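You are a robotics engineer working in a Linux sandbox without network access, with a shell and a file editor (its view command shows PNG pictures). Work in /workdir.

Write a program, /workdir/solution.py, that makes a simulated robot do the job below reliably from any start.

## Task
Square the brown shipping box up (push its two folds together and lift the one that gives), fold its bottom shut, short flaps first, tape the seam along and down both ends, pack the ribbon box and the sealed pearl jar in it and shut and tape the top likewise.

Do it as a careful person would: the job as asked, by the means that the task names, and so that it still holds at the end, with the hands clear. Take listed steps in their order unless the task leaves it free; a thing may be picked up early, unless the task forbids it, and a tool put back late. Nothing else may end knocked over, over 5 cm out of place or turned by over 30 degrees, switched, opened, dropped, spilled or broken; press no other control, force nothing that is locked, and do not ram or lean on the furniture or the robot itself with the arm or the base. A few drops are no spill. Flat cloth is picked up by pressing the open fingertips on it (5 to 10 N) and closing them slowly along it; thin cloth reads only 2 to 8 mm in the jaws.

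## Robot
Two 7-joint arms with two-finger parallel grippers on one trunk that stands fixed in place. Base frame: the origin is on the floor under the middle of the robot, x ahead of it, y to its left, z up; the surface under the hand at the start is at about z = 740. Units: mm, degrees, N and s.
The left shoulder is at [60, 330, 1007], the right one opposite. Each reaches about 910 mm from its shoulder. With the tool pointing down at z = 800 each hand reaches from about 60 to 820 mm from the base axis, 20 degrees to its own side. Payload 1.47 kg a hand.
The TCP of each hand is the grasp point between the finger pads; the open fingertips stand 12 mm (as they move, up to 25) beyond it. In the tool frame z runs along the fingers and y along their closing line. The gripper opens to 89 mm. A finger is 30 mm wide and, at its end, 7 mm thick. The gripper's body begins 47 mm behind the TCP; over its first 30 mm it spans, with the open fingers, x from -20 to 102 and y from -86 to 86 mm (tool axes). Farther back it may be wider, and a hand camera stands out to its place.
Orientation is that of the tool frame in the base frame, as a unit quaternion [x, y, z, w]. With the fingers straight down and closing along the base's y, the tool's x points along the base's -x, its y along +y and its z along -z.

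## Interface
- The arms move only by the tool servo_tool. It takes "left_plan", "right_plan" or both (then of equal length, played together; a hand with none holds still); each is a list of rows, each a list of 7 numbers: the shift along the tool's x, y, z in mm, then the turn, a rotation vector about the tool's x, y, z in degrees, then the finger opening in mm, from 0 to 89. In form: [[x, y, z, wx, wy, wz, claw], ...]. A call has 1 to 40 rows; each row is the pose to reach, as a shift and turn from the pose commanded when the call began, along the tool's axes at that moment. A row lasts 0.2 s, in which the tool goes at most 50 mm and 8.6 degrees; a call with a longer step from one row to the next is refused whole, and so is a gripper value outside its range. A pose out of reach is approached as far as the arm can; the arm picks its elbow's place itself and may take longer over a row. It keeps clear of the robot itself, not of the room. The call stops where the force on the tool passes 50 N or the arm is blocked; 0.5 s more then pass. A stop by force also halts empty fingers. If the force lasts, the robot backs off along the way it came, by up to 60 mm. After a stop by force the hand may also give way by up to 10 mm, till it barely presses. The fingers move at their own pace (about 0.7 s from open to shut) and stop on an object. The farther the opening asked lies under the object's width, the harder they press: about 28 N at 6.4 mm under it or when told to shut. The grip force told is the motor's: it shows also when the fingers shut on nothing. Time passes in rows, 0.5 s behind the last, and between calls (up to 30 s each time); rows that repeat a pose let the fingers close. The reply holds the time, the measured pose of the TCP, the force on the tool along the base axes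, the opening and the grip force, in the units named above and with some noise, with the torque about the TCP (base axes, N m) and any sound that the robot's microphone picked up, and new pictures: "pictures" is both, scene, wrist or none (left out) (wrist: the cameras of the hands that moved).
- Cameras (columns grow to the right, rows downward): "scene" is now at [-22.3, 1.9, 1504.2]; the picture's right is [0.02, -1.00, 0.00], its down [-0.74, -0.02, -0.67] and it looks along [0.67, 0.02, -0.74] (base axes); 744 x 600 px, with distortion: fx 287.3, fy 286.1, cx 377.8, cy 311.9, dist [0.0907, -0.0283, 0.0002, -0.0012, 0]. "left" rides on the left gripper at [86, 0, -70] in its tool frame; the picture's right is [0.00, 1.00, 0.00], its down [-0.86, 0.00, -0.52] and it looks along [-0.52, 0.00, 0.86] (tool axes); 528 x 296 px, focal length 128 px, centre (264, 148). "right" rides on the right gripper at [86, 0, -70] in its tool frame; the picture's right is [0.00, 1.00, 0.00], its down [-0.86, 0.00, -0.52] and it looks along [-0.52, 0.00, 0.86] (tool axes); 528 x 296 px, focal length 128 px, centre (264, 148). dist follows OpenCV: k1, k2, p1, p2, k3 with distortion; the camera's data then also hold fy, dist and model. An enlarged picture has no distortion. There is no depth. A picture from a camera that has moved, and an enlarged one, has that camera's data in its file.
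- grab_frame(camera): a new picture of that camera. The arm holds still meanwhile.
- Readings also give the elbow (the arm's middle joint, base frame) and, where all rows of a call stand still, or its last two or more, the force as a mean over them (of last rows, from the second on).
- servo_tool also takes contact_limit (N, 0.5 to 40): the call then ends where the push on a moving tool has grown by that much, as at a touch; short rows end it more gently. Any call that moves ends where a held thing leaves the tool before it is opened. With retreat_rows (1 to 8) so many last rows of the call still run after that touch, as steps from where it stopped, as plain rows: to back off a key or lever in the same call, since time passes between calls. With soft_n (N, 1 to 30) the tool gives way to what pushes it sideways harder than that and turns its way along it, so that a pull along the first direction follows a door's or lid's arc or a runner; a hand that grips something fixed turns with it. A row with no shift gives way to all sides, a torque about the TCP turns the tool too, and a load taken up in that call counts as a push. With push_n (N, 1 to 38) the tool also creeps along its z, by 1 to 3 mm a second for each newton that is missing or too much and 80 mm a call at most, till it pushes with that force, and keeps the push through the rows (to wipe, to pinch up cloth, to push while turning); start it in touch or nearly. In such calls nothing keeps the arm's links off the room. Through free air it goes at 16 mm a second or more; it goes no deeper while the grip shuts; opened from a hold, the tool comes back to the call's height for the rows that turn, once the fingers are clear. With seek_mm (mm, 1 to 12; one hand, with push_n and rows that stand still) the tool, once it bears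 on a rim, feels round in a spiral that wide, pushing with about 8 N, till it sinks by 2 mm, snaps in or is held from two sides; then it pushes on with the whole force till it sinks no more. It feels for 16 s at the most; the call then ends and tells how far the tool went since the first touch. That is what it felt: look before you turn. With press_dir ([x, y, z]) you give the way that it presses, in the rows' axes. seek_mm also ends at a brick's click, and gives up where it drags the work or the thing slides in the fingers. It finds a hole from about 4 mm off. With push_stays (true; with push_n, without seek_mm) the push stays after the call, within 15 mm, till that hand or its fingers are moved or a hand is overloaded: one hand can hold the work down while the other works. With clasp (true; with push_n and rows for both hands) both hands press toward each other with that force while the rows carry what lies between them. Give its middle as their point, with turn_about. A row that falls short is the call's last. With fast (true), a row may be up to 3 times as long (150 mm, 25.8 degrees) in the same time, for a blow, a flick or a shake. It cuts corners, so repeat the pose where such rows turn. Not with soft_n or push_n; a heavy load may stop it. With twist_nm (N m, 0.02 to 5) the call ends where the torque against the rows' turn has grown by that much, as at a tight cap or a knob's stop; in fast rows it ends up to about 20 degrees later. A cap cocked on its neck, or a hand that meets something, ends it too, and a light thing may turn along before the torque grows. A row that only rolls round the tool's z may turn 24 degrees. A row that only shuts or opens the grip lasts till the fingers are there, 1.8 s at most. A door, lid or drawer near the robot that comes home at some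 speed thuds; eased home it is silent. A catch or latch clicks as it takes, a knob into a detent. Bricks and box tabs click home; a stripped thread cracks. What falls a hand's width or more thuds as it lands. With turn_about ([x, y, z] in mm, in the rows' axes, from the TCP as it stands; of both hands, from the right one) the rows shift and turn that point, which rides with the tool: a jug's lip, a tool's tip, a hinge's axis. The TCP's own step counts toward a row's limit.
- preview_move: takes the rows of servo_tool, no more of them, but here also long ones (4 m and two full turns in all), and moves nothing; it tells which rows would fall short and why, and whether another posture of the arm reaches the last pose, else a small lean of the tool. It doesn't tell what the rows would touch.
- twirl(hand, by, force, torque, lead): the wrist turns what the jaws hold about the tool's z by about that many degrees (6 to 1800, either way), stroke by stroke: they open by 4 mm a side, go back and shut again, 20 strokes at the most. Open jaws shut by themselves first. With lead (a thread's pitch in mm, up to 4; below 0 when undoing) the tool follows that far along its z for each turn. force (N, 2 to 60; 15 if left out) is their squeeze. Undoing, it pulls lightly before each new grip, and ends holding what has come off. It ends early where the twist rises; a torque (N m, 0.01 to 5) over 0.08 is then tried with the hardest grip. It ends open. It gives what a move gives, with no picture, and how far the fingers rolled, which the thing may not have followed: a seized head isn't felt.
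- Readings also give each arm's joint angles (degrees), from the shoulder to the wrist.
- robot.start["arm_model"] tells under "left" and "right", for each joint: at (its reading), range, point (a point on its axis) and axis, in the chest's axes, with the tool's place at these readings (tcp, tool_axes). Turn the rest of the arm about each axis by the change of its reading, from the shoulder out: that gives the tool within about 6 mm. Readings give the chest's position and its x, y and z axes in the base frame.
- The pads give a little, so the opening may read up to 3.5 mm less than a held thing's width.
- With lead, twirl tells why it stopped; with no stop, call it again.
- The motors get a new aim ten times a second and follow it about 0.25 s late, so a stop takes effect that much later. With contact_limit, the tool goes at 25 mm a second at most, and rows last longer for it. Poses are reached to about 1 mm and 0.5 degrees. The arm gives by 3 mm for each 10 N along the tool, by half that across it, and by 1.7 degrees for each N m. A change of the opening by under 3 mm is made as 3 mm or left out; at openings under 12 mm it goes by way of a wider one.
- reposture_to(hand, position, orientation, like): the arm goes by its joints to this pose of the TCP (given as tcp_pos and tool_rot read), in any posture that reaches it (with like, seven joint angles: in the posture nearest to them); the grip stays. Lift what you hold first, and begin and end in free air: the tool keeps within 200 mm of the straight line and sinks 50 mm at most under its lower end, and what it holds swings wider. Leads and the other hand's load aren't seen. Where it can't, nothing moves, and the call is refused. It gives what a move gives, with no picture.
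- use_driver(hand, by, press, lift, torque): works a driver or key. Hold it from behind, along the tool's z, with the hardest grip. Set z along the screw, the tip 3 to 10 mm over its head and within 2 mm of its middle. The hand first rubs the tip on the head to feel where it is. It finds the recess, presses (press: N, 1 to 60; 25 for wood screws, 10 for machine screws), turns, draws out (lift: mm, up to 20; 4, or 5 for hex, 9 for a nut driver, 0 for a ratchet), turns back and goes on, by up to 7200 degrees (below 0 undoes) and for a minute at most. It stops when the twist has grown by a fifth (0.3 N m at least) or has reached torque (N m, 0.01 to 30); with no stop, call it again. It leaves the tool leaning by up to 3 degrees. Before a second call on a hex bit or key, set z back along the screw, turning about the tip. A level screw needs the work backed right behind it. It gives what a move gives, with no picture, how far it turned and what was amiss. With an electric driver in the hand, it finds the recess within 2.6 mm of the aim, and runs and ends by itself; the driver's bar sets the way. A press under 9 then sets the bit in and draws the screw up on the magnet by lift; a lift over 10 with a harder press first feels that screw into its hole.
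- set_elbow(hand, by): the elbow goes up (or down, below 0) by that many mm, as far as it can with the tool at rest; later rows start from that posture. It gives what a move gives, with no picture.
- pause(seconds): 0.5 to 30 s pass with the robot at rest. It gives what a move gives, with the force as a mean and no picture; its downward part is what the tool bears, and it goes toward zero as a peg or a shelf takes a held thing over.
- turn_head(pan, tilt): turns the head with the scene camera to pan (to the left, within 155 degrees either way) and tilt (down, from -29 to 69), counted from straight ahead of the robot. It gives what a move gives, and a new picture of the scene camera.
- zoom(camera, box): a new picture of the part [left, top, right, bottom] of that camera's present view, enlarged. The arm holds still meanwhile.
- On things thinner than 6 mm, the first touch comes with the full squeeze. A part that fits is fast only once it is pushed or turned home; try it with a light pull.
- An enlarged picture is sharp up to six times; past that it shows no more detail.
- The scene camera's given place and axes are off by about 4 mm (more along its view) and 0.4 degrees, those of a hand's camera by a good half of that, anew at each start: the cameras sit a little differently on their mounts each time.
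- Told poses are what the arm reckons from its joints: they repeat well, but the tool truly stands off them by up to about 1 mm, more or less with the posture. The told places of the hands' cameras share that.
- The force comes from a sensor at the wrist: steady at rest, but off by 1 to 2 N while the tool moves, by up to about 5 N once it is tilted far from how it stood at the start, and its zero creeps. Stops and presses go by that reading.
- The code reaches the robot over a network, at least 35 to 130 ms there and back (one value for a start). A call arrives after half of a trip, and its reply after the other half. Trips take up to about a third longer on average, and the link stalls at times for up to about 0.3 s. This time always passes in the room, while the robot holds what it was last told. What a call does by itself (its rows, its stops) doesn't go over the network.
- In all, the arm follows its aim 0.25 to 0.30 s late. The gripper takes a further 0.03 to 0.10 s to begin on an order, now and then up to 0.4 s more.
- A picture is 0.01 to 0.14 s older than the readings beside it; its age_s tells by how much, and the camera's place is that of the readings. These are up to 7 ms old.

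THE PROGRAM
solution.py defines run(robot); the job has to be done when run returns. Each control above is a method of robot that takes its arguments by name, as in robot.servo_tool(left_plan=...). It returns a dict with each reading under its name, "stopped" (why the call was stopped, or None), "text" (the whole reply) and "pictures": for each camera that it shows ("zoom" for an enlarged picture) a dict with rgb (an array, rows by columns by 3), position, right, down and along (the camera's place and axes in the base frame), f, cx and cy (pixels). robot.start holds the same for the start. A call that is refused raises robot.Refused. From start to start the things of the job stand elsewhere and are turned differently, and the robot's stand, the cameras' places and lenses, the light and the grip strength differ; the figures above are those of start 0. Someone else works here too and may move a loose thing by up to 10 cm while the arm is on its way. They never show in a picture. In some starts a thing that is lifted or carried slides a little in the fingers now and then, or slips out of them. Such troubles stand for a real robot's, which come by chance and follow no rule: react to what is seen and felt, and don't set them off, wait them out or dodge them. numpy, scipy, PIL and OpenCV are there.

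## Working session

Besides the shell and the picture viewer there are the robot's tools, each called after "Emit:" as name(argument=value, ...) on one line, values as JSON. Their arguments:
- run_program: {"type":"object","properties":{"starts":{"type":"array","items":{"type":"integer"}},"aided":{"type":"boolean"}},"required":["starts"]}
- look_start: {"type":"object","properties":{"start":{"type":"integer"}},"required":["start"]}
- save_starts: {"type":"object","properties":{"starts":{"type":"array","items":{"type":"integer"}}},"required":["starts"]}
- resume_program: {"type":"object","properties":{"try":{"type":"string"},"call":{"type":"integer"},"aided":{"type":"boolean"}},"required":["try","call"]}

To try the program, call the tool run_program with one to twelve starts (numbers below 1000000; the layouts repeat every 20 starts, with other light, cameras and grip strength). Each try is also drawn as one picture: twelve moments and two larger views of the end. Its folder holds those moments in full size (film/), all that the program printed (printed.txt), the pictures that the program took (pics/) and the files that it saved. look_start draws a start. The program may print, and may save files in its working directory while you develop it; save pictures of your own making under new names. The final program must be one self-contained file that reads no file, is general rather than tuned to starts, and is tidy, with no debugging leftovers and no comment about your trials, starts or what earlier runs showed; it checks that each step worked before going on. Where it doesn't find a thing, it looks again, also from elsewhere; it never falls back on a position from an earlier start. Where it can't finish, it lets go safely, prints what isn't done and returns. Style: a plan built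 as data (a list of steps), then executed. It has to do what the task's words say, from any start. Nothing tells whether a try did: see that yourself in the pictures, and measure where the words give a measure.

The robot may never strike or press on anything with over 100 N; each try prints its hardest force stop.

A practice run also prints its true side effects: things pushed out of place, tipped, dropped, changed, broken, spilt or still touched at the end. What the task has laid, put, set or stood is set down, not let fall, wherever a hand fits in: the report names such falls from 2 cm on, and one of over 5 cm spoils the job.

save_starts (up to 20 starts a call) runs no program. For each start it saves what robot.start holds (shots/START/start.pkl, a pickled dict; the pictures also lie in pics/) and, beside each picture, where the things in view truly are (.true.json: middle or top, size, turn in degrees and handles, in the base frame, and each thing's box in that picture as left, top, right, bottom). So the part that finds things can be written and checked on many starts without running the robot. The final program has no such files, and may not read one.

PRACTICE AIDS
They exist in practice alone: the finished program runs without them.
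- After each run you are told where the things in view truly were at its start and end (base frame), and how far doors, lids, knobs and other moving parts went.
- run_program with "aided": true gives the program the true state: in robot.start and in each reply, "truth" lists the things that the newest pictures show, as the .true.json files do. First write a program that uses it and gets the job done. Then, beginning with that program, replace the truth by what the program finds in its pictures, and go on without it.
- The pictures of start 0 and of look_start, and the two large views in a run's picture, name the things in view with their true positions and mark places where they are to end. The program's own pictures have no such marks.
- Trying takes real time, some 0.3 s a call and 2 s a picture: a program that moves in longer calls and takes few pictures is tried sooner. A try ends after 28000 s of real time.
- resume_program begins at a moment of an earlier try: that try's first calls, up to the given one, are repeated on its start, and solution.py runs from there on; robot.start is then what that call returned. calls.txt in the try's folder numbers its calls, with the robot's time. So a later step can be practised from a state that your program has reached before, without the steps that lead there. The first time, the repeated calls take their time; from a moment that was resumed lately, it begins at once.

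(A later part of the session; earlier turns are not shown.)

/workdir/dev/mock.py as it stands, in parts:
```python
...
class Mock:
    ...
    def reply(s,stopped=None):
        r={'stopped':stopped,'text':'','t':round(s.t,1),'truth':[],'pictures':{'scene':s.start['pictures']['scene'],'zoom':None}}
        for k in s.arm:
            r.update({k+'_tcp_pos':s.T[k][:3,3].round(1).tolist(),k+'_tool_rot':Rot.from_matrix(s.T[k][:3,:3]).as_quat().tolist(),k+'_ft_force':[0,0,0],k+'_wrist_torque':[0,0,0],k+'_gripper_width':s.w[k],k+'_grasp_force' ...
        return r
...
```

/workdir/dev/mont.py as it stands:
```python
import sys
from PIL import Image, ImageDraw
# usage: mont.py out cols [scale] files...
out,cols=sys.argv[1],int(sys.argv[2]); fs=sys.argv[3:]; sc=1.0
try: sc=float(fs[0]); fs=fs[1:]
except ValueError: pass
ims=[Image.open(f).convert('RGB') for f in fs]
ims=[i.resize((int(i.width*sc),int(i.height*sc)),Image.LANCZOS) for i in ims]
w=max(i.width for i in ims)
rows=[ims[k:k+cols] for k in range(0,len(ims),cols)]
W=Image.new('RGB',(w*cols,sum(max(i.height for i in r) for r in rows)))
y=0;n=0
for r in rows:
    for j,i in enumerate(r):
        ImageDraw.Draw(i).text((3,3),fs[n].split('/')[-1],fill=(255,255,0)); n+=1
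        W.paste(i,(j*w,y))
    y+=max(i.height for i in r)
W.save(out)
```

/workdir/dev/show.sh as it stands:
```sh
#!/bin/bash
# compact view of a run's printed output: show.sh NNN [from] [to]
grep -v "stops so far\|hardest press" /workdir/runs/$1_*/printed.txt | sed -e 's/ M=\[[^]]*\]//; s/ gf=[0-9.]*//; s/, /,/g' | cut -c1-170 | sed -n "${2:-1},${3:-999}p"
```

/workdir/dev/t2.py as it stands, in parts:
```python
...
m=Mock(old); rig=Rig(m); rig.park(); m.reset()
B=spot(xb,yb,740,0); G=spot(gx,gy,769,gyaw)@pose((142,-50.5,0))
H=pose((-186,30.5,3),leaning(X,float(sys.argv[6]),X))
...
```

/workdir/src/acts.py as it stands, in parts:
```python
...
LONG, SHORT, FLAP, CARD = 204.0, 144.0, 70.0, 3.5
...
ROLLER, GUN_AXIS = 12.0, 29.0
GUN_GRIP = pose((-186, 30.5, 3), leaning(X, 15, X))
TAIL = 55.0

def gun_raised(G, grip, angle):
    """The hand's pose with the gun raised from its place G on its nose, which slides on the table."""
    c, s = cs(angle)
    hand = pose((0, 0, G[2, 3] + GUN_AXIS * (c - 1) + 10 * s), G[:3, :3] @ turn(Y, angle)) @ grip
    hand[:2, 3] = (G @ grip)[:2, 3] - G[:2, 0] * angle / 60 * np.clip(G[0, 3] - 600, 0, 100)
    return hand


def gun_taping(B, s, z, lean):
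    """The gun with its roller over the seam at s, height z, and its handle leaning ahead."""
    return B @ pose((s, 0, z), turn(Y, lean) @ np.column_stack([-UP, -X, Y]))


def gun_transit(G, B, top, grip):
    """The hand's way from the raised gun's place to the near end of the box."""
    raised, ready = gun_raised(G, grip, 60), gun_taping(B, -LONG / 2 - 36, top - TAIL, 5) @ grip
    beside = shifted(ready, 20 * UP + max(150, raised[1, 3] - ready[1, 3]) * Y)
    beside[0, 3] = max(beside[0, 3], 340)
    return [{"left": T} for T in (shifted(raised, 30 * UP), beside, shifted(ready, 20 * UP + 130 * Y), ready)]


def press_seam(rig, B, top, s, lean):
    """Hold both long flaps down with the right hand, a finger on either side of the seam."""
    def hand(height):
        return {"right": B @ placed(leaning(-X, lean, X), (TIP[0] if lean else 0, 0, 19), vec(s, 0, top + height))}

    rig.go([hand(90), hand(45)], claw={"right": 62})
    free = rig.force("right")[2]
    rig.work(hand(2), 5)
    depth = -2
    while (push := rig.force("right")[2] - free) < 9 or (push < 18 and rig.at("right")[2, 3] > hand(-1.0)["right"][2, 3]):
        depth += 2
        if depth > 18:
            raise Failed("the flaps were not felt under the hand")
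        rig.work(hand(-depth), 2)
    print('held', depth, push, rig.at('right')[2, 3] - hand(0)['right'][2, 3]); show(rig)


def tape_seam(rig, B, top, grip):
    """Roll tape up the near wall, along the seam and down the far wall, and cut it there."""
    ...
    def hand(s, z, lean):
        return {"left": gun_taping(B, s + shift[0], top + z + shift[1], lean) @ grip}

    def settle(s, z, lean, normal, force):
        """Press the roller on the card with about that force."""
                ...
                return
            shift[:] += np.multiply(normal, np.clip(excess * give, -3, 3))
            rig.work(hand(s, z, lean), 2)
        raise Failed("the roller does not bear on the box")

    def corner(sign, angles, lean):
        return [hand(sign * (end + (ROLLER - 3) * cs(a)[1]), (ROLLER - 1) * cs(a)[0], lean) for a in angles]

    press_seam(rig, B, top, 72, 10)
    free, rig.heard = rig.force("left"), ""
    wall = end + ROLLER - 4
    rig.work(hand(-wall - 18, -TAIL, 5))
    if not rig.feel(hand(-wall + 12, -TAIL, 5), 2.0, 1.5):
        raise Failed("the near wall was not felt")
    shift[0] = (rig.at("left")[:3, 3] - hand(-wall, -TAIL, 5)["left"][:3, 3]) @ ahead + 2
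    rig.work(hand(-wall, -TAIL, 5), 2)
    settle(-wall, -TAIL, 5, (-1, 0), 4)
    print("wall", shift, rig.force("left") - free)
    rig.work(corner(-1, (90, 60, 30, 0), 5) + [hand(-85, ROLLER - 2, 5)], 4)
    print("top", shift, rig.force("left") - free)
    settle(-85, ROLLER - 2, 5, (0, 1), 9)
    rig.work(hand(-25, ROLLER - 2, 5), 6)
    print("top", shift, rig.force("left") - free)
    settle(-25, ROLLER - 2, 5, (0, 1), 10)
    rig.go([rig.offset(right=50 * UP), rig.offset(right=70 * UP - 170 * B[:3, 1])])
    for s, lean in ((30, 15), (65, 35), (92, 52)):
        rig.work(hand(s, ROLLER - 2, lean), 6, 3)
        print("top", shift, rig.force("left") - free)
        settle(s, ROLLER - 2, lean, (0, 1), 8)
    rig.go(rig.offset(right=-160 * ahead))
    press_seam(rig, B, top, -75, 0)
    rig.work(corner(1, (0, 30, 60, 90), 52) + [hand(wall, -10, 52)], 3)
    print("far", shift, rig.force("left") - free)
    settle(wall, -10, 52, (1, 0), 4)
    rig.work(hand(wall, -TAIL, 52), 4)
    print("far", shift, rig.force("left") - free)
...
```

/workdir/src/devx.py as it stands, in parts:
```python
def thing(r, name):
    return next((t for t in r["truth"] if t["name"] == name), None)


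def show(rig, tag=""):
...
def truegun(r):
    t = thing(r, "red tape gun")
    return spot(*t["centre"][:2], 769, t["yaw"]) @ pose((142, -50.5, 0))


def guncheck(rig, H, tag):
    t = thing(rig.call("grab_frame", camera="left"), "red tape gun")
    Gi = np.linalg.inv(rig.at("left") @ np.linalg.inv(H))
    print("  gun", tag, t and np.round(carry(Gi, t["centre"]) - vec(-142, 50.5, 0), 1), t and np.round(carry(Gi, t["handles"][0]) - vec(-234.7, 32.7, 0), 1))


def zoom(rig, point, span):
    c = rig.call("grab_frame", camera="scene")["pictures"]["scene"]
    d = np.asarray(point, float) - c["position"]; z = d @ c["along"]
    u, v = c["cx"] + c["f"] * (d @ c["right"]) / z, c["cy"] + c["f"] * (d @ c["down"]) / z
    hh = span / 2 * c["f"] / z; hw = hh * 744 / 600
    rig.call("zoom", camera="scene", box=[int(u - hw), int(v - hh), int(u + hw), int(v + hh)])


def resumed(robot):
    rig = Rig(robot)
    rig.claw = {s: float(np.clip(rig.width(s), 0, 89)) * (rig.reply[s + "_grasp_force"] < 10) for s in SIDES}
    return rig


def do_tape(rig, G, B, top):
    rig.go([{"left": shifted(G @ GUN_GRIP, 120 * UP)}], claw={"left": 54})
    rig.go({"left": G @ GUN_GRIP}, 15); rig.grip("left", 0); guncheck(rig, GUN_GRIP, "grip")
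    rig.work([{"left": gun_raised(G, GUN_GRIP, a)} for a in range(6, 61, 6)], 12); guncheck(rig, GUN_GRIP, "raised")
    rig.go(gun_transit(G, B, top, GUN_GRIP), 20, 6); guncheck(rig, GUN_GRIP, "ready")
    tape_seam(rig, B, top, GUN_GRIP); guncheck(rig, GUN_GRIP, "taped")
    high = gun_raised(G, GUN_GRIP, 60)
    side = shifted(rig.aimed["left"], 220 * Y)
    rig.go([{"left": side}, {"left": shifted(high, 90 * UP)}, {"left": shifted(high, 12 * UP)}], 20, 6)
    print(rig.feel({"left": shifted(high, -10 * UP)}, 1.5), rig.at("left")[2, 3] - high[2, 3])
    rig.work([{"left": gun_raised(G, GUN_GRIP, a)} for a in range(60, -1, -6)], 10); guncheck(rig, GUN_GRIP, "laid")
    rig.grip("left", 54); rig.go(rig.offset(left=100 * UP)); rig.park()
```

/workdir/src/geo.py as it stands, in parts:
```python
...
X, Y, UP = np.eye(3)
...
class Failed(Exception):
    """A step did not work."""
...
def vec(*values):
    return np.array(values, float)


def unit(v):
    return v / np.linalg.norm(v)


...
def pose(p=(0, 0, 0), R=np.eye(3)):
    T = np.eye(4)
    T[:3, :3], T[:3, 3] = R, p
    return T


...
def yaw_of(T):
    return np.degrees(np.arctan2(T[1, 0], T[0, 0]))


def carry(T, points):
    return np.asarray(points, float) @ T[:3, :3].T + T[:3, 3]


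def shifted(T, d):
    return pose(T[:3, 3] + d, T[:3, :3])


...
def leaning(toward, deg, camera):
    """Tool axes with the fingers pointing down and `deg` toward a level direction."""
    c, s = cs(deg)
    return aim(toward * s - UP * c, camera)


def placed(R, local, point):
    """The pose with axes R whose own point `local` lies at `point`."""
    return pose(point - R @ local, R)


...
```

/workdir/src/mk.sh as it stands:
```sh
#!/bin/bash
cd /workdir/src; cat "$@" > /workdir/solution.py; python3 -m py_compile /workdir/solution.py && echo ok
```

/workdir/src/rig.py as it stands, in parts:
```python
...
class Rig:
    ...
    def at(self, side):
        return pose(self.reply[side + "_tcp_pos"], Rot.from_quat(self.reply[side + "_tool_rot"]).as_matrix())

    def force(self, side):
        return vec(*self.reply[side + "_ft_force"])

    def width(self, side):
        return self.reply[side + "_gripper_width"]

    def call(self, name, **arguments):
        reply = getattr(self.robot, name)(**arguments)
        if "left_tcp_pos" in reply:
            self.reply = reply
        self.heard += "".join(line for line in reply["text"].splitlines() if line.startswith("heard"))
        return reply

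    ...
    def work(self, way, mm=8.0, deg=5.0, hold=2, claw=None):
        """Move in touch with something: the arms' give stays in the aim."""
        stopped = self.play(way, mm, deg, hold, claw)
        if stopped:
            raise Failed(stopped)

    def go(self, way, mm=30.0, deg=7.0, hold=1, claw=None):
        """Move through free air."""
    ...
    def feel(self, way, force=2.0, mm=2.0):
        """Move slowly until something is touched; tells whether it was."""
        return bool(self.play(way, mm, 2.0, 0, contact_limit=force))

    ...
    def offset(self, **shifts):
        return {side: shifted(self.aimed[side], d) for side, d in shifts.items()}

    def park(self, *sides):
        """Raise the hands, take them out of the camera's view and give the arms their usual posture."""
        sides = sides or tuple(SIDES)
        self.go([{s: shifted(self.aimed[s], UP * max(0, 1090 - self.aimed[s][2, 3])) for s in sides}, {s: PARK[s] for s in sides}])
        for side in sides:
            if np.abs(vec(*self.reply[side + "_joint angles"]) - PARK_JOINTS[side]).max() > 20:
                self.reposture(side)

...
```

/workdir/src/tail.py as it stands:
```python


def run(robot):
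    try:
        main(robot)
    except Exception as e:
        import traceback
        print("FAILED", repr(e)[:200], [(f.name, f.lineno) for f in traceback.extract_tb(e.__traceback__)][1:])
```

```bash
cd /workdir; sed -i 's/B=spot(xb,yb,740,0)/B=spot(xb,yb,740,float(sys.argv[8]))/' dev/t2.py; for a in "387 60 521 445 2 15 -10 -15" "387 60 521 445 2 0 -10 -20" "387 60 400 300 -27 5 -10 -25" ; do echo $a; python3 dev/t2.py $a | cut -c1-130; done
```

```text
387 60 521 445 2 15 -10 -15
== raise: arms 662 
   l -3..7 -29..21 -19..-7 101..151 -3..27 7..103 -33..-9 | elbow z>1263 wrist z>917 x 307..536
== transit: arms 534 
   l -9..6 -42..22 -40..-4 92..160 -3..66 96..136 -12..64 | elbow z>1259 wrist z>1062 x 242..538
== tape1: arms 191 
   l 0..6 -60..-21 -8..-2 135..171 64..71 94..98 56..69 | elbow z>1197 wrist z>1096 x 178..349
   r 1..18 -27..26 3..24 87..118 1..7 78..90 4..55 | elbow z>1250 wrist z>1097 x 315..479
== tape2: arms 206 
   l 6..8 -21..53 -2..1 59..135 71..74 94..105 69..122 | elbow z>1143 wrist z>1042 x 349..665
   r 3..21 -1..22 19..37 90..116 -3..8 62..87 36..75 | elbow z>1259 wrist z>1107 x 277..477
== raise: arms 666 
   l 1..13 -29..22 -25..-10 101..151 -5..31 7..103 -36..-7 | elbow z>1262 wrist z>917 x 307..536
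== transit: arms 553 
   l -5..14 -36..24 -45..-14 94..165 -1..64 85..130 -13..55 | elbow z>1255 wrist z>1040 x 249..539
== tape1: arms 189 
   l 9..19 -55..-17 -16..-13 141..177 60..69 85..88 46..60 | elbow z>1217 wrist z>1029 x 184..354
   r 8..24 -28..28 -3..16 93..120 -1..6 69..90 6..52 | elbow z>1241 wrist z>1030 x 314..476
== tape2: arms 205 
   l 13..20 -17..58 -14..-10 60..141 69..80 88..107 60..114 | elbow z>1118 wrist z>975 x 354..669
   r 11..32 3..25 11..27 96..123 -5..8 51..76 34..77 | elbow z>1252 wrist z>1040 x 279..475
387 60 521 445 2 0 -10 -20
== raise: arms 662 
   l -3..-1 -27..33 -11..-7 88..140 -5..4 29..118 -14..-9 | elbow z>1223 wrist z>922 x 312..590
== transit: arms 550 
   l -15..5 -28..34 -36..-11 82..159 -5..68 106..147 -12..51 | elbow z>1223 wrist z>1031 x 278..591
== tape1: arms 191 
   l 2..10 -40..-12 -16..-9 136..167 62..78 105..109 38..60 | elbow z>1265 wrist z>1058 x 234..377
   r 1..16 -27..24 3..24 90..118 1..7 76..90 4..58 | elbow z>1256 wrist z>1097 x 315..473
== tape2: arms 198 
   l 10..12 -12..47 -9..-5 74..136 78..88 101..105 60..114 | elbow z>1167 wrist z>1018 x 377..636
   r 2..21 -2..20 19..38 93..116 -4..9 62..86 39..81 | elbow z>1265 wrist z>1107 x 280..471
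== raise: arms 660 
   l 8..11 -29..35 -24..-16 88..140 -8..10 30..118 -18..-4 | elbow z>1220 wrist z>922 x 312..591
== transit: arms 571 
   l -7..24 -18..37 -50..-23 83..161 -2..64 97..144 -16..40 | elbow z>1213 wrist z>1001 x 288..592
== tape1: arms 191 
   l 20..30 -35..-6 -34..-29 139..169 57..75 96..101 25..50 | elbow z>1273 wrist z>991 x 246..385
   r 8..23 -28..26 -3..16 97..121 -1..7 67..90 7..55 | elbow z>1248 wrist z>1030 x 315..471
== tape2: arms 181 
   l 22..31 -6..56 -29..-21 73..139 75..98 101..110 50..108 | elbow z>1132 wrist z>951 x 385..640
   r 10..32 2..23 11..27 100..123 -6..9 52..75 37..82 | elbow z>1258 wrist z>1040 x 281..469
387 60 400 300 -27 5 -10 -25
== raise: arms 565 
   l -2..12 -34..14 -7..2 113..169 -11..3 16..106 -25..-10 | elbow z>1277 wrist z>921 x 257..488
== transit: arms 554 
   l -8..13 -24..19 -24..2 100..152 -11..62 110..134 -10..51 | elbow z>1267 wrist z>1042 x 305..540
== tape1: arms 192 
   l -2..5 -35..-9 -12..-4 130..160 57..72 108..114 36..61 | elbow z>1277 wrist z>1071 x 258..400
   r 1..15 -27..21 3..24 94..118 1..8 74..90 5..62 | elbow z>1263 wrist z>1097 x 315..467
== tape2: arms 186 
   l 5..11 -9..55 -4..2 58..130 72..80 103..108 61..120 | elbow z>1131 wrist z>1026 x 400..663
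   r 1..21 -2..18 18..38 96..116 -5..10 63..85 42..87 | elbow z>1271 wrist z>1107 x 283..465
== raise: arms 563 
   l 5..20 -35..15 -15..-6 113..169 -10..-2 16..106 -22..-7 | elbow z>1276 wrist z>921 x 257..487
== transit: arms 559 
   l -0..20 -14..21 -32..-6 102..155 -10..59 102..130 -12..40 | elbow z>1261 wrist z>1014 x 314..541
== tape1: arms 191 
   l 9..17 -29..-3 -22..-15 134..163 53..70 101..105 25..51 | elbow z>1287 wrist z>1004 x 268..407
   r 8..22 -28..24 -3..16 100..121 -1..8 64..90 7..58 | elbow z>1254 wrist z>1030 x 314..464
== tape2: arms 180 
   l 16..18 -3..61 -15..-8 58..134 70..85 104..108 51..113 | elbow z>1101 wrist z>960 x 407..667
   r 9..32 1..21 10..28 103..123 -6..10 52..74 41..88 | elbow z>1263 wrist z>1040 x 285..463
```

```bash
cd /workdir; python3 - <<'E'
import re
p='src/acts.py'; s=open(p).read()
s=s.replace('GUN_GRIP = pose((-186, 30.5, 3), leaning(X, 15, X))','GUN_GRIP = pose((-183, 30.5, 1.5), leaning(X, 5, X))')
s=s.replace('TAIL = 55.0','TAIL, START_LEAN = 55.0, -8.0')
s=s.replace('gun_taping(B, -LONG / 2 - 36, top - TAIL, 5) @ grip','gun_taping(B, -LONG / 2 - 36, top - TAIL, START_LEAN) @ grip')
a=s.index('    press_seam(rig, B, top, 72, 10)'); b=s.index('    print("top", shift, rig.force("left") - free)\n    settle(-85')
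s=s[:a]+'''    press_seam(rig, B, top, 72, 10)
    free, rig.heard = rig.force("left"), ""
    wall = end + ROLLER - 4
    rig.work(hand(-wall - 18, -TAIL, START_LEAN))
    if not rig.feel(hand(-wall + 12, -TAIL, START_LEAN), 2.0, 1.5):
        raise Failed("the near wall was not felt")
    shift[0] = (rig.at("left")[:3, 3] - hand(-wall, -TAIL, START_LEAN)["left"][:3, 3]) @ ahead + 2
    rig.work(hand(-wall, -TAIL, START_LEAN), 2)
    settle(-wall, -TAIL, START_LEAN, (-1, 0), 4)
    print("wall", shift, rig.force("left") - free, rig.heard); held(rig, "wall")
    if "rip" not in rig.heard:
        raise Failed("the tape did not take")
    rig.work(hand(-wall, -5, START_LEAN), 4)
    print("wall top", shift, rig.force("left") - free)
    for w in corner(-1, (90, 60, 30, 0), START_LEAN) + [hand(-85, ROLLER - 2, 5)]:
        rig.work(w, 4)
        print("corner", np.round(rig.force("left") - free, 1))
        if (rig.force("left") - free) @ ahead < -8:
            raise Failed("caught")
'''+s[b:]
open(p,'w').write(s)
p='src/devx.py'; s=open(p).read()
a=s.index('def guncheck'); b=s.index('def zoom')
s=s[:a]+'''COUNT = [0]


def record(r, tag, **more):
    import pickle
    COUNT[0] += 1
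    pics = {k: {**c, "rgb": cv2.imencode(".png", np.ascontiguousarray(c["rgb"]))[1]} for k, c in r["pictures"].items()}
    pickle.dump({"pictures": pics, "truth": r.get("truth"), **more}, open(f"obs_{COUNT[0]:03d}_{tag}.pkl", "wb"))


def held(rig, tag):
    """The grip from the truth."""
    r = rig.call("grab_frame", camera="left")
    t = thing(r, "red tape gun")
    record(r, "gun_" + tag, left=rig.at("left"))
    c, h = carry(np.linalg.inv(rig.at("left")), [t["centre"], t["handles"][0]])
    y = GUN_GRIP[1, :3]
    x = unit((c - h) - y * ((c - h) @ y))
    R = np.column_stack([x, y, np.cross(x, y)])
    grip = np.linalg.inv(placed(R, vec(-188.35, 41.6, 0), (c + h) / 2))
    e = np.linalg.inv(GUN_GRIP @ np.linalg.inv(grip))
    print("  held", tag, "roller off", np.round(e[:3, 3], 1), "turn", np.round(Rot.from_matrix(e[:3, :3]).as_rotvec(degrees=True)[1], 1), "w", rig.width("left"), rig.reply["left_grasp_force"])
    return grip


'''+s[b:]
a=s.index('def do_tape')
s=s[:a]+'''def do_tape(rig, G, B, top):
    rig.go([{"left": shifted(G @ GUN_GRIP, 120 * UP)}], claw={"left": 54}); record(rig.call("grab_frame", camera="left"), "gun_hover", left=rig.at("left"))
    rig.go({"left": G @ GUN_GRIP}, 15); rig.grip("left", 0); grip = held(rig, "grip")
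    for part in (range(6, 31, 6), range(36, 61, 6)):
        rig.work([{"left": gun_raised(G, grip, a)} for a in part], 12); print(rig.force("left")); held(rig, "raised")
    way = gun_transit(G, B, top, grip)
    rig.go(way[:-1], 20, 6); grip = held(rig, "beside")
    rig.go(gun_transit(G, B, top, grip)[-1:], 20, 6); grip = held(rig, "ready")
    tape_seam(rig, B, top, grip); grip = held(rig, "taped")
    high = gun_raised(G, grip, 60)
    side = shifted(rig.aimed["left"], 220 * Y)
    rig.go([{"left": side}, {"left": shifted(high, 90 * UP)}, {"left": shifted(high, 12 * UP)}], 20, 6)
    print(rig.feel({"left": shifted(high, -10 * UP)}, 1.5), rig.at("left")[2, 3] - high[2, 3])
    rig.work([{"left": gun_raised(G, grip, a)} for a in range(60, -1, -6)], 10); held(rig, "laid")
    rig.grip("left", 54); rig.go(rig.offset(left=100 * UP)); rig.park()
'''
open(p,'w').write(s)
E
cat > src/x1.py <<'E'


def main(robot):
    rig = resumed(robot)
    rig.park()
    B, r = show(rig, "start"); G = truegun(r); print(thing(r, "red tape gun"))
    do_tape(rig, G, B, 195)
    B, r = show(rig, "taped"); print(np.round(truegun(r)[:3, 3] - G[:3, 3]), yaw_of(truegun(r)) - yaw_of(G))
    zoom(rig, (440, 80, 900), 350)
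E
src/mk.sh geo.py rig.py acts.py devx.py x1.py tail.py
```

```text
ok
```

Emit:
resume_program(try="024_start0", call=69, aided=true)

```text
start 0: the program ran to its end; ended at 140 s after 12 calls; force stops 0; side effects: tape gun is still touched; picture: runs/033_start0/film.png
truly, at the start (base frame, mm): ribbon box middle [693.0, -241.0, 764.0], turned -74.0 degrees; brown shipping box inside top [450.0, 205.0, 813.0], turned -107.0 degrees; sealed pearl jar middle [437.0, -292.0, 771.0], turned 25.0 degrees; red tape gun middle [521.0, 445.0, 769.0], turned 2.0 degrees; brown shipping box left wall middle [511.0, 218.0, 748.0], turned to 2.0 degrees (shut 90.0, open 0.0); upper foot middle [500.0, -615.0, 753.0], turned -2.0 degrees; swift spindle middle [465.0, -517.0, 790.0], turned 90.0 degrees; brown shipping box left bottom flap middle [423.0, 245.0, 748.0], turned to 0.0 degrees (shut 90.0, open 0.0); brown shipping box left top flap middle [599.0, 190.0, 748.0], turned to 0.0 degrees (shut 90.0, open 0.0); bearing ring middle [525.0, -517.0, 768.0], turned 90.0 degrees; yarn peg middle [445.0, -465.0, 789.0], turned 90.0 degrees; yarn peg middle [495.0, -465.0, 789.0], turned 90.0 degrees; brown shipping box front bottom flap middle [410.0, 218.0, 742.0], turned to 0.0 degrees (shut 90.0, open 0.0); brown shipping box front top flap middle [594.0, 160.0, 742.0], turned to 0.0 degrees (shut 90.0, open 0.0); yarn peg middle [545.0, -465.0, 789.0], turned 90.0 degrees; bearing ring middle [585.0, -517.0, 768.0], turned 90.0 degrees
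truly, at the end (base frame, mm): brown shipping box middle [451.0, 157.0, 871.0], turned 178.0 degrees; ribbon box middle [693.0, -241.0, 764.0], turned -74.0 degrees; brown shipping box inside top [448.0, 85.0, 926.0], turned 178.0 degrees; sealed pearl jar middle [437.0, -292.0, 771.0], turned 25.0 degrees; red tape gun middle [351.0, 424.0, 1007.0], turned 16.0 degrees; brown shipping box front bottom flap middle [450.0, 130.0, 956.0], turned to 47.9 degrees (shut 90.0, open 0.0); brown shipping box right bottom flap middle [378.0, 86.0, 921.0], turned to 101.9 degrees (shut 90.0, open 0.0); yarn peg middle [445.0, -465.0, 789.0], turned 90.0 degrees; brown shipping box right wall middle [343.0, 88.0, 871.0], turned to 87.2 degrees (shut 90.0, open 0.0); yarn peg middle [495.0, -465.0, 789.0], turned 90.0 degrees; brown shipping box left bottom flap middle [512.0, 84.0, 922.0], turned to 100.1 degrees (shut 90.0, open 0.0); brown shipping box front top flap middle [451.0, 156.0, 775.0], turned to 1.6 degrees (shut 90.0, open 0.0); brown shipping box back bottom flap middle [440.0, 40.0, 956.0], turned to 48.6 degrees (shut 90.0, open 0.0); yarn peg middle [545.0, -465.0, 789.0], turned 90.0 degrees; swift spindle middle [465.0, -517.0, 790.0], turned 90.0 degrees; yarn peg middle [595.0, -465.0, 789.0], turned 90.0 degrees
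truly, parts that move: brown shipping box left wall turns from 90 (shut) to 0 (open) degrees: 2 at the start, 2 to 87.2 on the way, 87.2 at the end; brown shipping box left bottom flap turns from 90 (shut) to 0 (open) degrees: 0 at the start, 0 to 100.1 on the way, 100.1 at the end; brown shipping box left top flap turns from 90 (shut) to 0 (open) degrees: 0 at the start, 0 to 0 on the way, 0 at the end; brown shipping box front bottom flap turns from 90 (shut) to 0 (open) degrees: 0 at the start, 0 to 47.9 on the way, 47.9 at the end; brown shipping box front top flap turns from 90 (shut) to 0 (open) degrees: 0 at the start, 0 to 1.6 on the way, 1.6 at the end; brown shipping box back bottom flap turns from 90 (shut) to 0 (open) degrees: 48.6 at the start, 48.6 to 48.6 on the way, 48.6 at the end; brown shipping box right bottom flap turns from 90 (shut) to 0 (open) degrees: 101.9 at the start, 101.9 to 101.9 on the way, 101.9 at the end; brown shipping box back wall turns from 90 (shut) to 0 (open) degrees: 92.8 at the start, 92.8 to 92.8 on the way, 92.8 at the end
[start] fbf=48 rbf=102 lbf=100 bbf=49 ([445, 84, 900], -2.0)
{'name': 'red tape gun', 'centre': [521.0, 445.0, 769.0], 'size': [307.0, 125.0, 58.0], 'yaw': 2.0, 'tilt': 0, 'foot_top_z': [740.0, 798.0], 'handles': [[429.0, 424.0, 769.0]]}
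  held grip roller off [-0.5  2.8 -0.2] turn 0.1 w 22.1 27.3
[ 0.  -0.1 -3.7]
  held raised roller off [ 0.6  2.8 -4.5] turn 1.4 w 22.1 27.8
[ 0.4  0.2 -3.7]
  held raised roller off [ 1.4  2.7 -2.4] turn 0.8 w 22.1 27.4
FAILED Failed('stopped in row 15 (left hand): the arm was blocked; the commanded pose is now the measured one') [('main', 527), ('do_tape', 512), ('go', 151), ('work', 147)]
```

View /workdir/runs/033_start0/film.png

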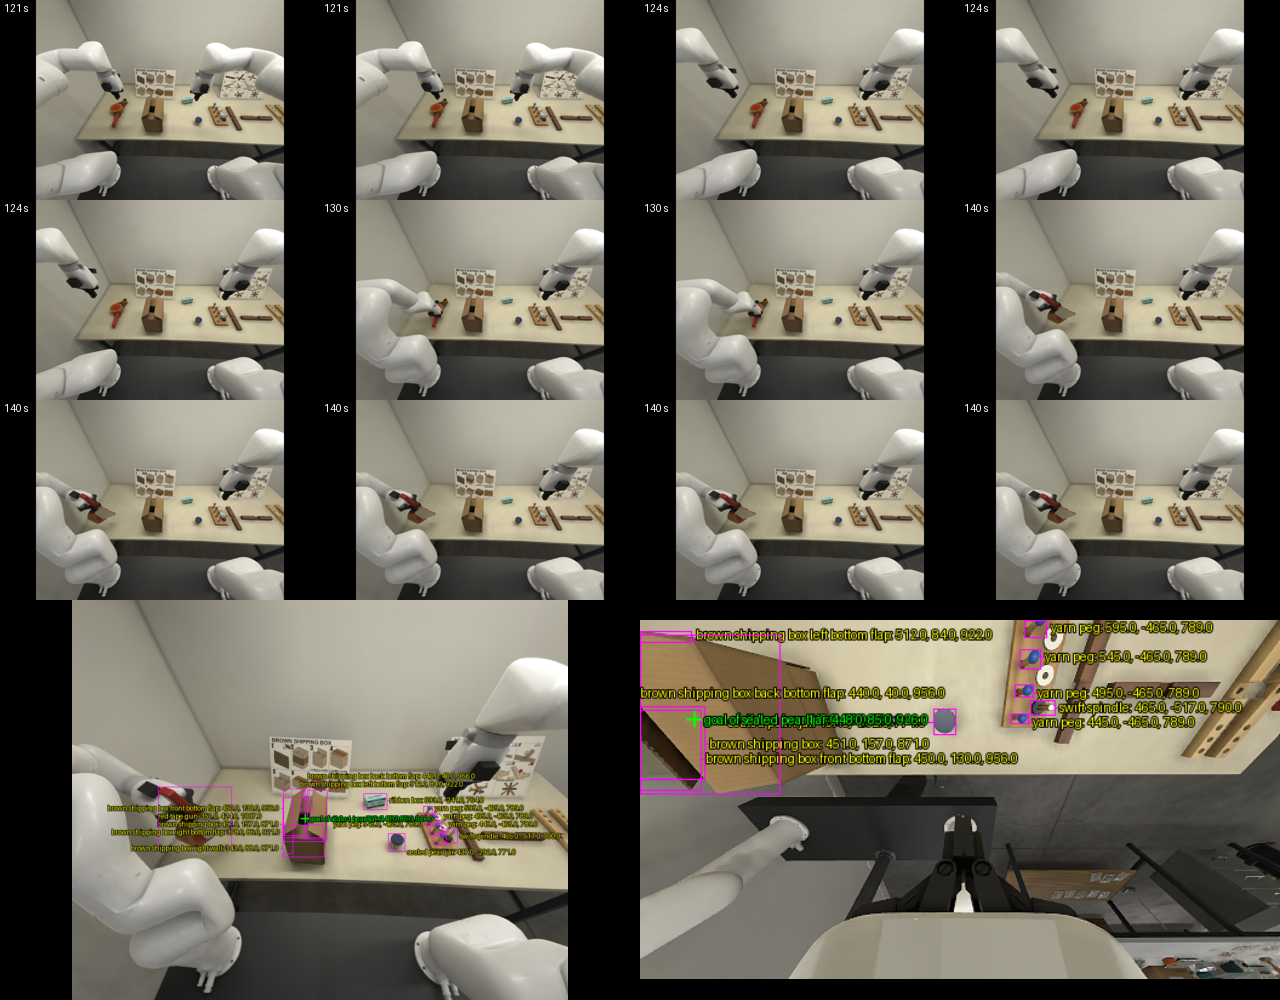

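```bash
cd /workdir; tail -14 runs/033_start0/calls.txt | cut -c1-220; ls runs/033_start0 runs/033_start0/film
```

```text
68 121.4 s grab_frame
69 121.5 s zoom
70 123.5 s servo_tool
71 123.6 s grab_frame
72 126.2 s servo_tool
73 126.2 s grab_frame
74 128.6 s servo_tool
75 130.4 s servo_tool
76 130.4 s grab_frame
77 133.4 s servo_tool
78 133.4 s grab_frame
79 136.4 s servo_tool
80 136.4 s grab_frame
81 140.0 s servo_tool
runs/033_start0:
calls.txt
film
film.png
obs_001_gun_hover.pkl
obs_002_gun_grip.pkl
obs_003_gun_raised.pkl
obs_004_gun_raised.pkl
pics
printed.txt
solution.py

runs/033_start0/film:
00_121s.png
01_121s.png
02_124s.png
03_124s.png
04_124s.png
05_130s.png
06_130s.png
07_140s.png
08_140s.png
09_140s.png
10_140s.png
11_140s.png
```

```bash
cd /workdir; python3 dev/mont.py pics/m.png 3 0.7 runs/033_start0/film/{04_124s,05_130s,07_140s}.png runs/026_start0/film/0{4,6,8}*.png; ls runs/026_start0/film; dev/show.sh 026 1 14
```

```text
00_121s.png
01_122s.png
02_122s.png
03_130s.png
04_141s.png
05_148s.png
06_153s.png
07_154s.png
08_163s.png
09_167s.png
10_175s.png
11_175s.png
[2]  {'fbf': 47.9,'bbf': 48.6,'rbf': 101.9,'lbf': 100.1,'lw': 87.2,'ftf': 1.6} {'f': [451,157,871,178.0,90],'inside': [448,85,926,178.0,None]}
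   box [445.  84. 871.] [ 0.999 -0.034  0.   ]
   gun grip [ 0.5 -2.   0.1] [ 0.4 -1.5  0.2]
[7] 20 |l d[-1  0  0] F[ 0.1 -0.3 -3.6] w22
   gun 20 [ 0.9 -1.9  0.2] [ 0.1 -1.4 -0.2]
[9] 40 |l d[-1 -1  1] F[ 0.3 -0.2 -3.9] w22
   gun 40 [-0.1 -2.2  0.6] [-0.3 -1.8 -0. ]
[11] 60 |l d[0 0 0] F[ 0.4 -0.1 -3.8] w22
   gun 60 [-0.5 -1.4 -0.2] [-1.  -1.3 -1.2]
   gun 70 [ 0.3 -1.4  0.8] [-1.1 -1.5 -0.1]
[15] start |l d[ 1 -1 -1] F[ 1.7 -0.7 -4.1] w22
   gun start [ 0.4 -1.  -0.9] [-0.8 -0.5 -2.1]
[-14. -47.   9. 172.  89. 102.  49.]
[18] h30 |r d[0 0 0] F[0.5 0.  2.3] w60
```

View /workdir/pics/m.png

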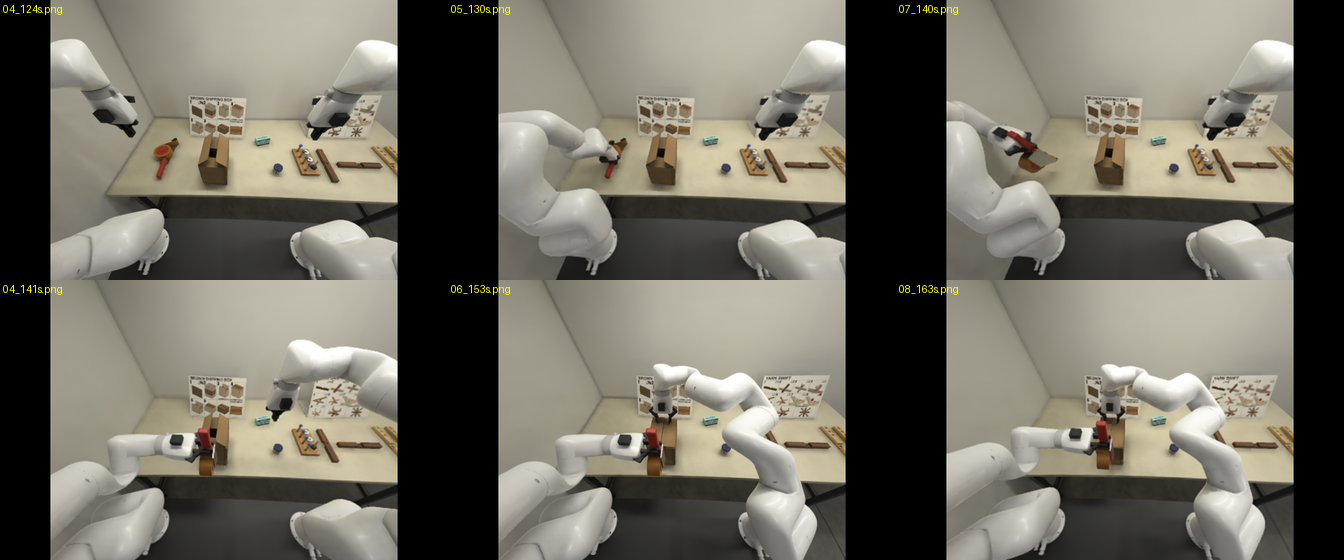

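```bash
cd /workdir; python3 - <<'E'
p='src/acts.py'; s=open(p).read()
a=s.index('    beside = shifted(ready, 20 * UP + max'); b=s.index('def press_seam')
s=s[:a]+'''    return [{"left": T} for T in (shifted(raised, 30 * UP), shifted(ready, 10 * UP + 140 * B[:3, 1]), ready)]


'''+s[b:]
open(p,'w').write(s)
p='src/devx.py'; s=open(p).read()
s=s.replace('vec(-188.35, 41.6, 0)','vec(-188.35, 39.2, 0)').replace('220 * Y','150 * Y')
open(p,'w').write(s)
E
src/mk.sh geo.py rig.py acts.py devx.py x1.py tail.py
```

```text
ok
```

Emit:
resume_program(try="024_start0", call=69, aided=true)

```text
start 0: the program ran to its end; ended at 166 s after 30 calls; force stops 0; side effects: order carton back bottom is still touched; order carton front bottom is still touched; tape gun is still touched; picture: runs/034_start0/film.png
truly, at the start (base frame, mm): ribbon box middle [693.0, -241.0, 764.0], turned -74.0 degrees; brown shipping box inside top [450.0, 205.0, 813.0], turned -107.0 degrees; sealed pearl jar middle [437.0, -292.0, 771.0], turned 25.0 degrees; red tape gun middle [521.0, 445.0, 769.0], turned 2.0 degrees; brown shipping box left wall middle [511.0, 218.0, 748.0], turned to 2.0 degrees (shut 90.0, open 0.0); upper foot middle [500.0, -615.0, 753.0], turned -2.0 degrees; swift spindle middle [465.0, -517.0, 790.0], turned 90.0 degrees; brown shipping box left bottom flap middle [423.0, 245.0, 748.0], turned to 0.0 degrees (shut 90.0, open 0.0); brown shipping box left top flap middle [599.0, 190.0, 748.0], turned to 0.0 degrees (shut 90.0, open 0.0); bearing ring middle [525.0, -517.0, 768.0], turned 90.0 degrees; yarn peg middle [445.0, -465.0, 789.0], turned 90.0 degrees; yarn peg middle [495.0, -465.0, 789.0], turned 90.0 degrees; brown shipping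 box front bottom flap middle [410.0, 218.0, 742.0], turned to 0.0 degrees (shut 90.0, open 0.0); brown shipping box front top flap middle [594.0, 160.0, 742.0], turned to 0.0 degrees (shut 90.0, open 0.0); yarn peg middle [545.0, -465.0, 789.0], turned 90.0 degrees; bearing ring middle [585.0, -517.0, 768.0], turned 90.0 degrees
truly, at the end (base frame, mm): brown shipping box middle [452.0, 157.0, 872.0], turned 178.0 degrees; ribbon box middle [693.0, -241.0, 764.0], turned -74.0 degrees; brown shipping box inside top [450.0, 85.0, 927.0], turned 178.0 degrees; sealed pearl jar middle [437.0, -292.0, 771.0], turned 25.0 degrees; brown shipping box left bottom flap middle [513.0, 84.0, 926.0], turned to 94.7 degrees (shut 90.0, open 0.0); red tape gun middle [263.0, 90.0, 1013.0], turned -5.0 degrees; brown shipping box front bottom flap middle [452.0, 121.0, 937.0], turned to 83.1 degrees (shut 90.0, open 0.0); brown shipping box back bottom flap middle [442.0, 49.0, 936.0], turned to 85.1 degrees (shut 90.0, open 0.0); brown shipping box left wall middle [548.0, 82.0, 871.0], turned to 87.2 degrees (shut 90.0, open 0.0); brown shipping box back wall middle [441.0, 14.0, 872.0], turned to 92.8 degrees (shut 90.0, open 0.0); brown shipping box right bottom flap middle [380.0, 86.0, 922.0], turned to 101.8 degrees (shut 90.0, open 0.0); brown shipping box right wall middle [345.0, 89.0, 873.0], turned to 87.2 degrees (shut 90.0, open 0.0); brown shipping box left top flap middle [547.0, 82.0, 779.0], turned to 0.0 degrees (shut 90.0, open 0.0); brown shipping box front top flap middle [451.0, 156.0, 776.0], turned to 1.9 degrees (shut 90.0, open 0.0); brown shipping box back top flap middle [440.0, 14.0, 776.0], turned to -0.1 degrees (shut 90.0, open 0.0); brown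 shipping box right top flap middle [344.0, 89.0, 781.0], turned to -0.0 degrees (shut 90.0, open 0.0)
truly, parts that move: brown shipping box left wall turns from 90 (shut) to 0 (open) degrees: 2 at the start, 2 to 87.2 on the way, 87.2 at the end; brown shipping box left bottom flap turns from 90 (shut) to 0 (open) degrees: 0 at the start, 0 to 100.1 on the way, 94.7 at the end; brown shipping box left top flap turns from 90 (shut) to 0 (open) degrees: 0 at the start, 0 to 0 on the way, 0 at the end; brown shipping box front bottom flap turns from 90 (shut) to 0 (open) degrees: 0 at the start, 0 to 90.4 on the way, 83.1 at the end; brown shipping box front top flap turns from 90 (shut) to 0 (open) degrees: 0 at the start, 0 to 1.9 on the way, 1.9 at the end; brown shipping box back bottom flap turns from 90 (shut) to 0 (open) degrees: 48.6 at the start, 48.6 to 90.7 on the way, 85.1 at the end; brown shipping box right bottom flap turns from 90 (shut) to 0 (open) degrees: 101.9 at the start, 101.8 to 101.9 on the way, 101.8 at the end; brown shipping box back wall turns from 90 (shut) to 0 (open) degrees: 92.8 at the start, 92.8 to 92.8 on the way, 92.8 at the end
[start] fbf=48 rbf=102 lbf=100 bbf=49 ([445, 84, 900], -2.0)
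{'name': 'red tape gun', 'centre': [521.0, 445.0, 769.0], 'size': [307.0, 125.0, 58.0], 'yaw': 2.0, 'tilt': 0, 'foot_top_z': [740.0, 798.0], 'handles': [[429.0, 424.0, 769.0]]}
  held grip roller off [0.3 0.8 0.4] turn -0.2 w 22.1 27.6
[ 0.1 -0.2 -3.5]
  held raised roller off [ 1.3  0.8 -3.5] turn 1.0 w 22.1 28.3
[ 0.6  0.3 -4.1]
  held raised roller off [ 1.9  0.2 -2.9] turn 0.9 w 22.1 27.4
  held beside roller off [ 1.2 -0.6 -0.7] turn 0.6 w 22.1 27.8
  held ready roller off [ 1.3 -0.4 -1.9] turn 1.0 w 22.1 28.1
held 12 13.0 -1.216069972235914
[] lbf=97 fbf=90 bbf=91 lw=87 rbf=102 ([445, 85, 871], -2.2)
wall [-1.55764103  0.        ] [-3.4  0.2  0.4] 
  held wall roller off [ 1.7 -0.1  0.1] turn 0.4 w 22.1 28.0
FAILED Failed('the tape did not take') [('main', 525), ('do_tape', 512), ('tape_seam', 399)]
```

```bash
cd /workdir; dev/show.sh 026 14 60; echo; dev/show.sh 027 | head -50; grep -n "def gunpose" -A6 dev/*.py | head -12
```

```text
[18] h30 |r d[0 0 0] F[0.5 0.  2.3] w60
[19]  {'lbf': 100.1,'fbf': 50.5,'bbf': 50.9,'lw': 87.2,'rbf': 101.9,'ftf': 1.6} {'f': [451,157,871,178.0,90],'inside': [448,85,926,178.0,None]}
[20] -2 |r d[0 1 4] F[ 0.  -0.1  7.8] w61
[21]  {'lbf': 99.9,'fbf': 79.7,'bbf': 81.2,'lw': 87.2,'rbf': 101.8,'ftf': 1.5,'btf': 0.8} {'f': [451,156,871,178.0,90],'inside': [448,84,926,178.0,None]}
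[22] -8 |r d[0 1 6] F[ 0.5 -0.1  9.7] w61
[23]  {'lbf': 99.8,'fbf': 85.6,'bbf': 86.8,'lw': 87.2,'rbf': 101.8,'ftf': 1.5,'btf': 0.8} {'f': [451,156,871,178.0,90],'inside': [448,84,926,178.0,None]}
[24] -12 |r d[0 1 7] F[-0.2  0.  11.3] w61
[25]  {'lbf': 99.8,'fbf': 89.2,'bbf': 90.6,'lw': 87.2,'rbf': 101.8,'ftf': 1.5,'btf': 0.8} {'f': [451,156,871,178.0,90],'inside': [448,84,926,178.0,None]}
[26] -122 |l d[ 0 -1  0] F[ 1.6 -0.6 -4. ] w22 |r d[0 1 7] F[-0.2 -0.1 11.2] w61
[27] -118 |l d[ 0 -1  0] F[ 1.5 -0.5 -3.9] w22 |r d[0 1 7] F[-0.1  0.  11.4] w61
[28] -115 |l d[ 0 -1 -1] F[-0.9 -0.2 -4. ] w22 |r d[0 1 7] F[ 0.1  0.  11.4] w61
    heard: rip
[29] -112 |l d[-1 -1 -1] F[-2.  -0.3 -3.7] w22 |r d[1 1 7] F[ 0.9  0.2 11.1] w61
[30] -109 |l d[-1 -1 -2] F[-3.4 -0.3 -3.7] w22 |r d[2 1 7] F[ 2.   0.2 10.7] w61
   gun wall [-0.  -0.6 -1.2] [-0.4 -1.5 -1.8]
[32] up |l d[-1 -2 -2] F[-2.8 -0.1 -3.6] w22 |r d[2 1 7] F[ 2.6 -0.1 10.7] w61
    heard: rip,rip
[33]  {'lbf': 99.7,'fbf': 90.6,'bbf': 90.6,'lw': 87.2,'rbf': 101.8,'ftf': 1.4,'btf': 0.8} {'f': [452,156,872,178.0,90],'inside': [450,84,927,178.0,None]}
[34] 30 |l d[-1 -1 -1] F[-1.  -0.6 -2.9] w22 |r d[0 1 7] F[ 0.3 -0.4 11.4] w61
    heard: rip
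[35] 60 |l d[ 1 -1  1] F[ 0.8 -0.7  1. ] w22 |r d[0 1 7] F[ 0.2 -0.4 11.1] w61
[36] 90 |l d[ 1 -1  0] F[ 1.5 -0.7 -2.9] w22 |r d[0 1 7] F[-0.1 -0.4 11.4] w61
[37] top |l d[ 1 -1  2] F[0.8 0.  3.6] w22 |r d[0 1 7] F[ 0.1 -0.4 11.2] w61
    heard: rip
[38]  {'lbf': 99.5,'fbf': 90.6,'bbf': 90.7,'lw': 87.2,'rbf': 101.8,'ftf': 1.5,'btf': 0.8} {'f': [451,156,871,178.0,90],'inside': [449,84,926,178.0,None]}

[1] top |l d[0 0 2] F[-0.2 -0.2 10. ] w22 |r d[0 0 0] F[ 0.5 -0.2 11. ] w61
    heard: rip
[2] off |l d[0 0 2] F[-0.1 -0.3  9.7] w22 |r d[-1 -1 -8] F[ 0.5  0.3 -0.4] w60
[3]  {'lbf': 99.1,'fbf': 90.6,'bbf': 90.7,'lw': 87.2,'rbf': 101.8,'ftf': 1.0,'btf': 1.2} {'f': [451,156,871,178.0,90],'inside': [449,84,926,178.0,None]}
[5] 20 |l d[0 0 3] F[ 0.  -0.3  9.6] w22
    heard: rip,rip,rip
[6]  {'fbf': 90.6,'bbf': 90.7,'lbf': 98.7,'rbf': 101.8,'lw': 87.2,'btf': 1.1,'ftf': 1.1} {'f': [451,156,871,178.0,90],'inside': [449,84,926,178.0,None]}
[7] 60 |l d[-1  0  0] F[ 0.6 -0.9  6.5] w22
    heard: rip,rip
[8]  {'lbf': 98.4,'bbf': 90.7,'fbf': 90.5,'lw': 87.2,'rbf': 101.8,'btf': 1.3,'ftf': 0.9} {'f': [451,155,871,178.0,90],'inside': [449,84,926,178.0,None]}
[9] 90 |l d[ 0 -1 -2] F[ 0.9 -0.4  3. ] w22
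    heard: rip
[10]  {'bbf': 90.7,'lbf': 98.3,'lw': 87.2,'fbf': 90.5,'rbf': 101.8,'btf': 1.3} {'f': [451,155,871,178.0,90],'inside': [449,84,926,178.0,None]}
[14] hold |l d[-1  0 -2] F[1.5 0.2 3.4] w22 |r d[-1  1  5] F[-5.9 -2.7 17.3] w0
[15]  {'bbf': 90.7,'rbf': 101.8,'fbf': 90.5,'lbf': 98.3,'lw': 87.2,'ftf': 2.6} {'f': [451,158,871,178.0,90],'inside': [449,86,926,178.0,None]}
[16] 0 |l d[-1 -1 -2] F[ 1.3 -1.1  1.9] w22 |r d[-1  1  5] F[-5.4 -1.9 17.2] w0
    heard: rip
[17] 30 |l d[ 0 -1 -1] F[ 2.4 -0.8  2.8] w22 |r d[-1  2  5] F[-5.3 -1.7 17.1] w0
[18] 60 |l d[ 1  1 -4] F[ 5.5 -1.  -2.2] w22 |r d[-1  1  5] F[-5.6 -1.3 17.2] w0
    heard: rip
[19] 90 |l d[ 0  1 -6] F[ 4.  -0.9 -3.7] w22 |r d[-1  1  5] F[-5.4 -1.3 17.3] w0
[20]  {'bbf': 90.7,'rbf': 101.8,'fbf': 90.5,'lbf': 97.5,'lw': 87.2,'btf': -0.9,'ftf': 3.1} {'f': [451,158,871,178.0,90],'inside': [449,86,926,178.0,None]}
[21] -25 |l d[ 0  0 -3] F[ 4.6 -0.9 -3.5] w22 |r d[-1  1  5] F[-5.2 -1.3 17.3] w0
[22]  {'bbf': 90.7,'rbf': 101.8,'fbf': 90.5,'lbf': 97.2,'lw': 87.2,'btf': -0.9,'ftf': 3.1} {'f': [451,158,871,178.0,90],'inside': [449,86,926,178.0,None]}
[23] -52 |l d[ 0 -1 -3] F[ 3.9 -0.6 -3.7] w22 |r d[-1  1  5] F[-5.1 -1.4 17.2] w0
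[24]  {'bbf': 90.7,'rbf': 101.8,'fbf': 90.5,'lbf': 96.9,'lw': 87.2,'btf': -0.9,'ftf': 3.1} {'f': [451,158,871,178.0,90],'inside': [449,86,926,178.0,None]}
[ -8.  46.  14.  78.  81.  86. 111.]
[25] 48 |l d[-1 -1 -3] F[ 4.  -1.  -3.7] w22 |r d[-1  1  5] F[-5.  -1.4 17.1] w0
[26] 42 |l d[ 0 -1 -3] F[ 4.2 -0.8 -4.9] w22 |r d[-1  1  5] F[-5.  -1.5 17.3] w0
    heard: snap
[27] 36 |l d[ 0  0 -1] F[ 6.6 -2.  -2.9] w22 |r d[-1  2  5] F[-5.  -1.2 17.2] w0
[28] 30 |l d[2 0 1] F[ 8.9 -0.8  1.1] w22 |r d[-1  2  5] F[-5.  -1.3 17.3] w0
[29] away |l d[-1  0 -3] F[ 1.3 -0.6 -3.9] w22 |r d[-1  1  5] F[-4.6 -1.3 17.1] w0
[30]  {'bbf': 90.7,'rbf': 101.8,'fbf': 90.5,'lbf': 95.5,'lw': 87.3,'btf': -0.8,'ftf': 3.0} {'f': [451,158,871,178.0,90],'inside': [449,86,926,178.0,None]}
[31] up |l d[-1  0 -3] F[ 1.5 -0.6 -3.7] w22 |r d[-1  1  5] F[-4.7 -1.4 17.1] w0
[32]  {'bbf': 90.7,'rbf': 101.8,'fbf': 90.5,'lbf': 95.2,'lw': 87.3,'btf': -0.8,'ftf': 3.0} {'f': [451,158,871,178.0,90],'inside': [449,86,926,178.0,None]}
dev/gun.py:8:def gunpose(p, s, gamma):
dev/gun.py-9-    """roller at p, travel s, handle leaning gamma toward s"""
dev/gun.py-10-    R = np.column_stack([-UP, -s, np.cross(-UP, -s)])
dev/gun.py-11-    return pose(p, turn(np.cross(UP, s), gamma) @ R)
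dev/gun.py-12-
dev/gun.py-13-
dev/gun.py-14-def gripon(phi, xg=-188):
```

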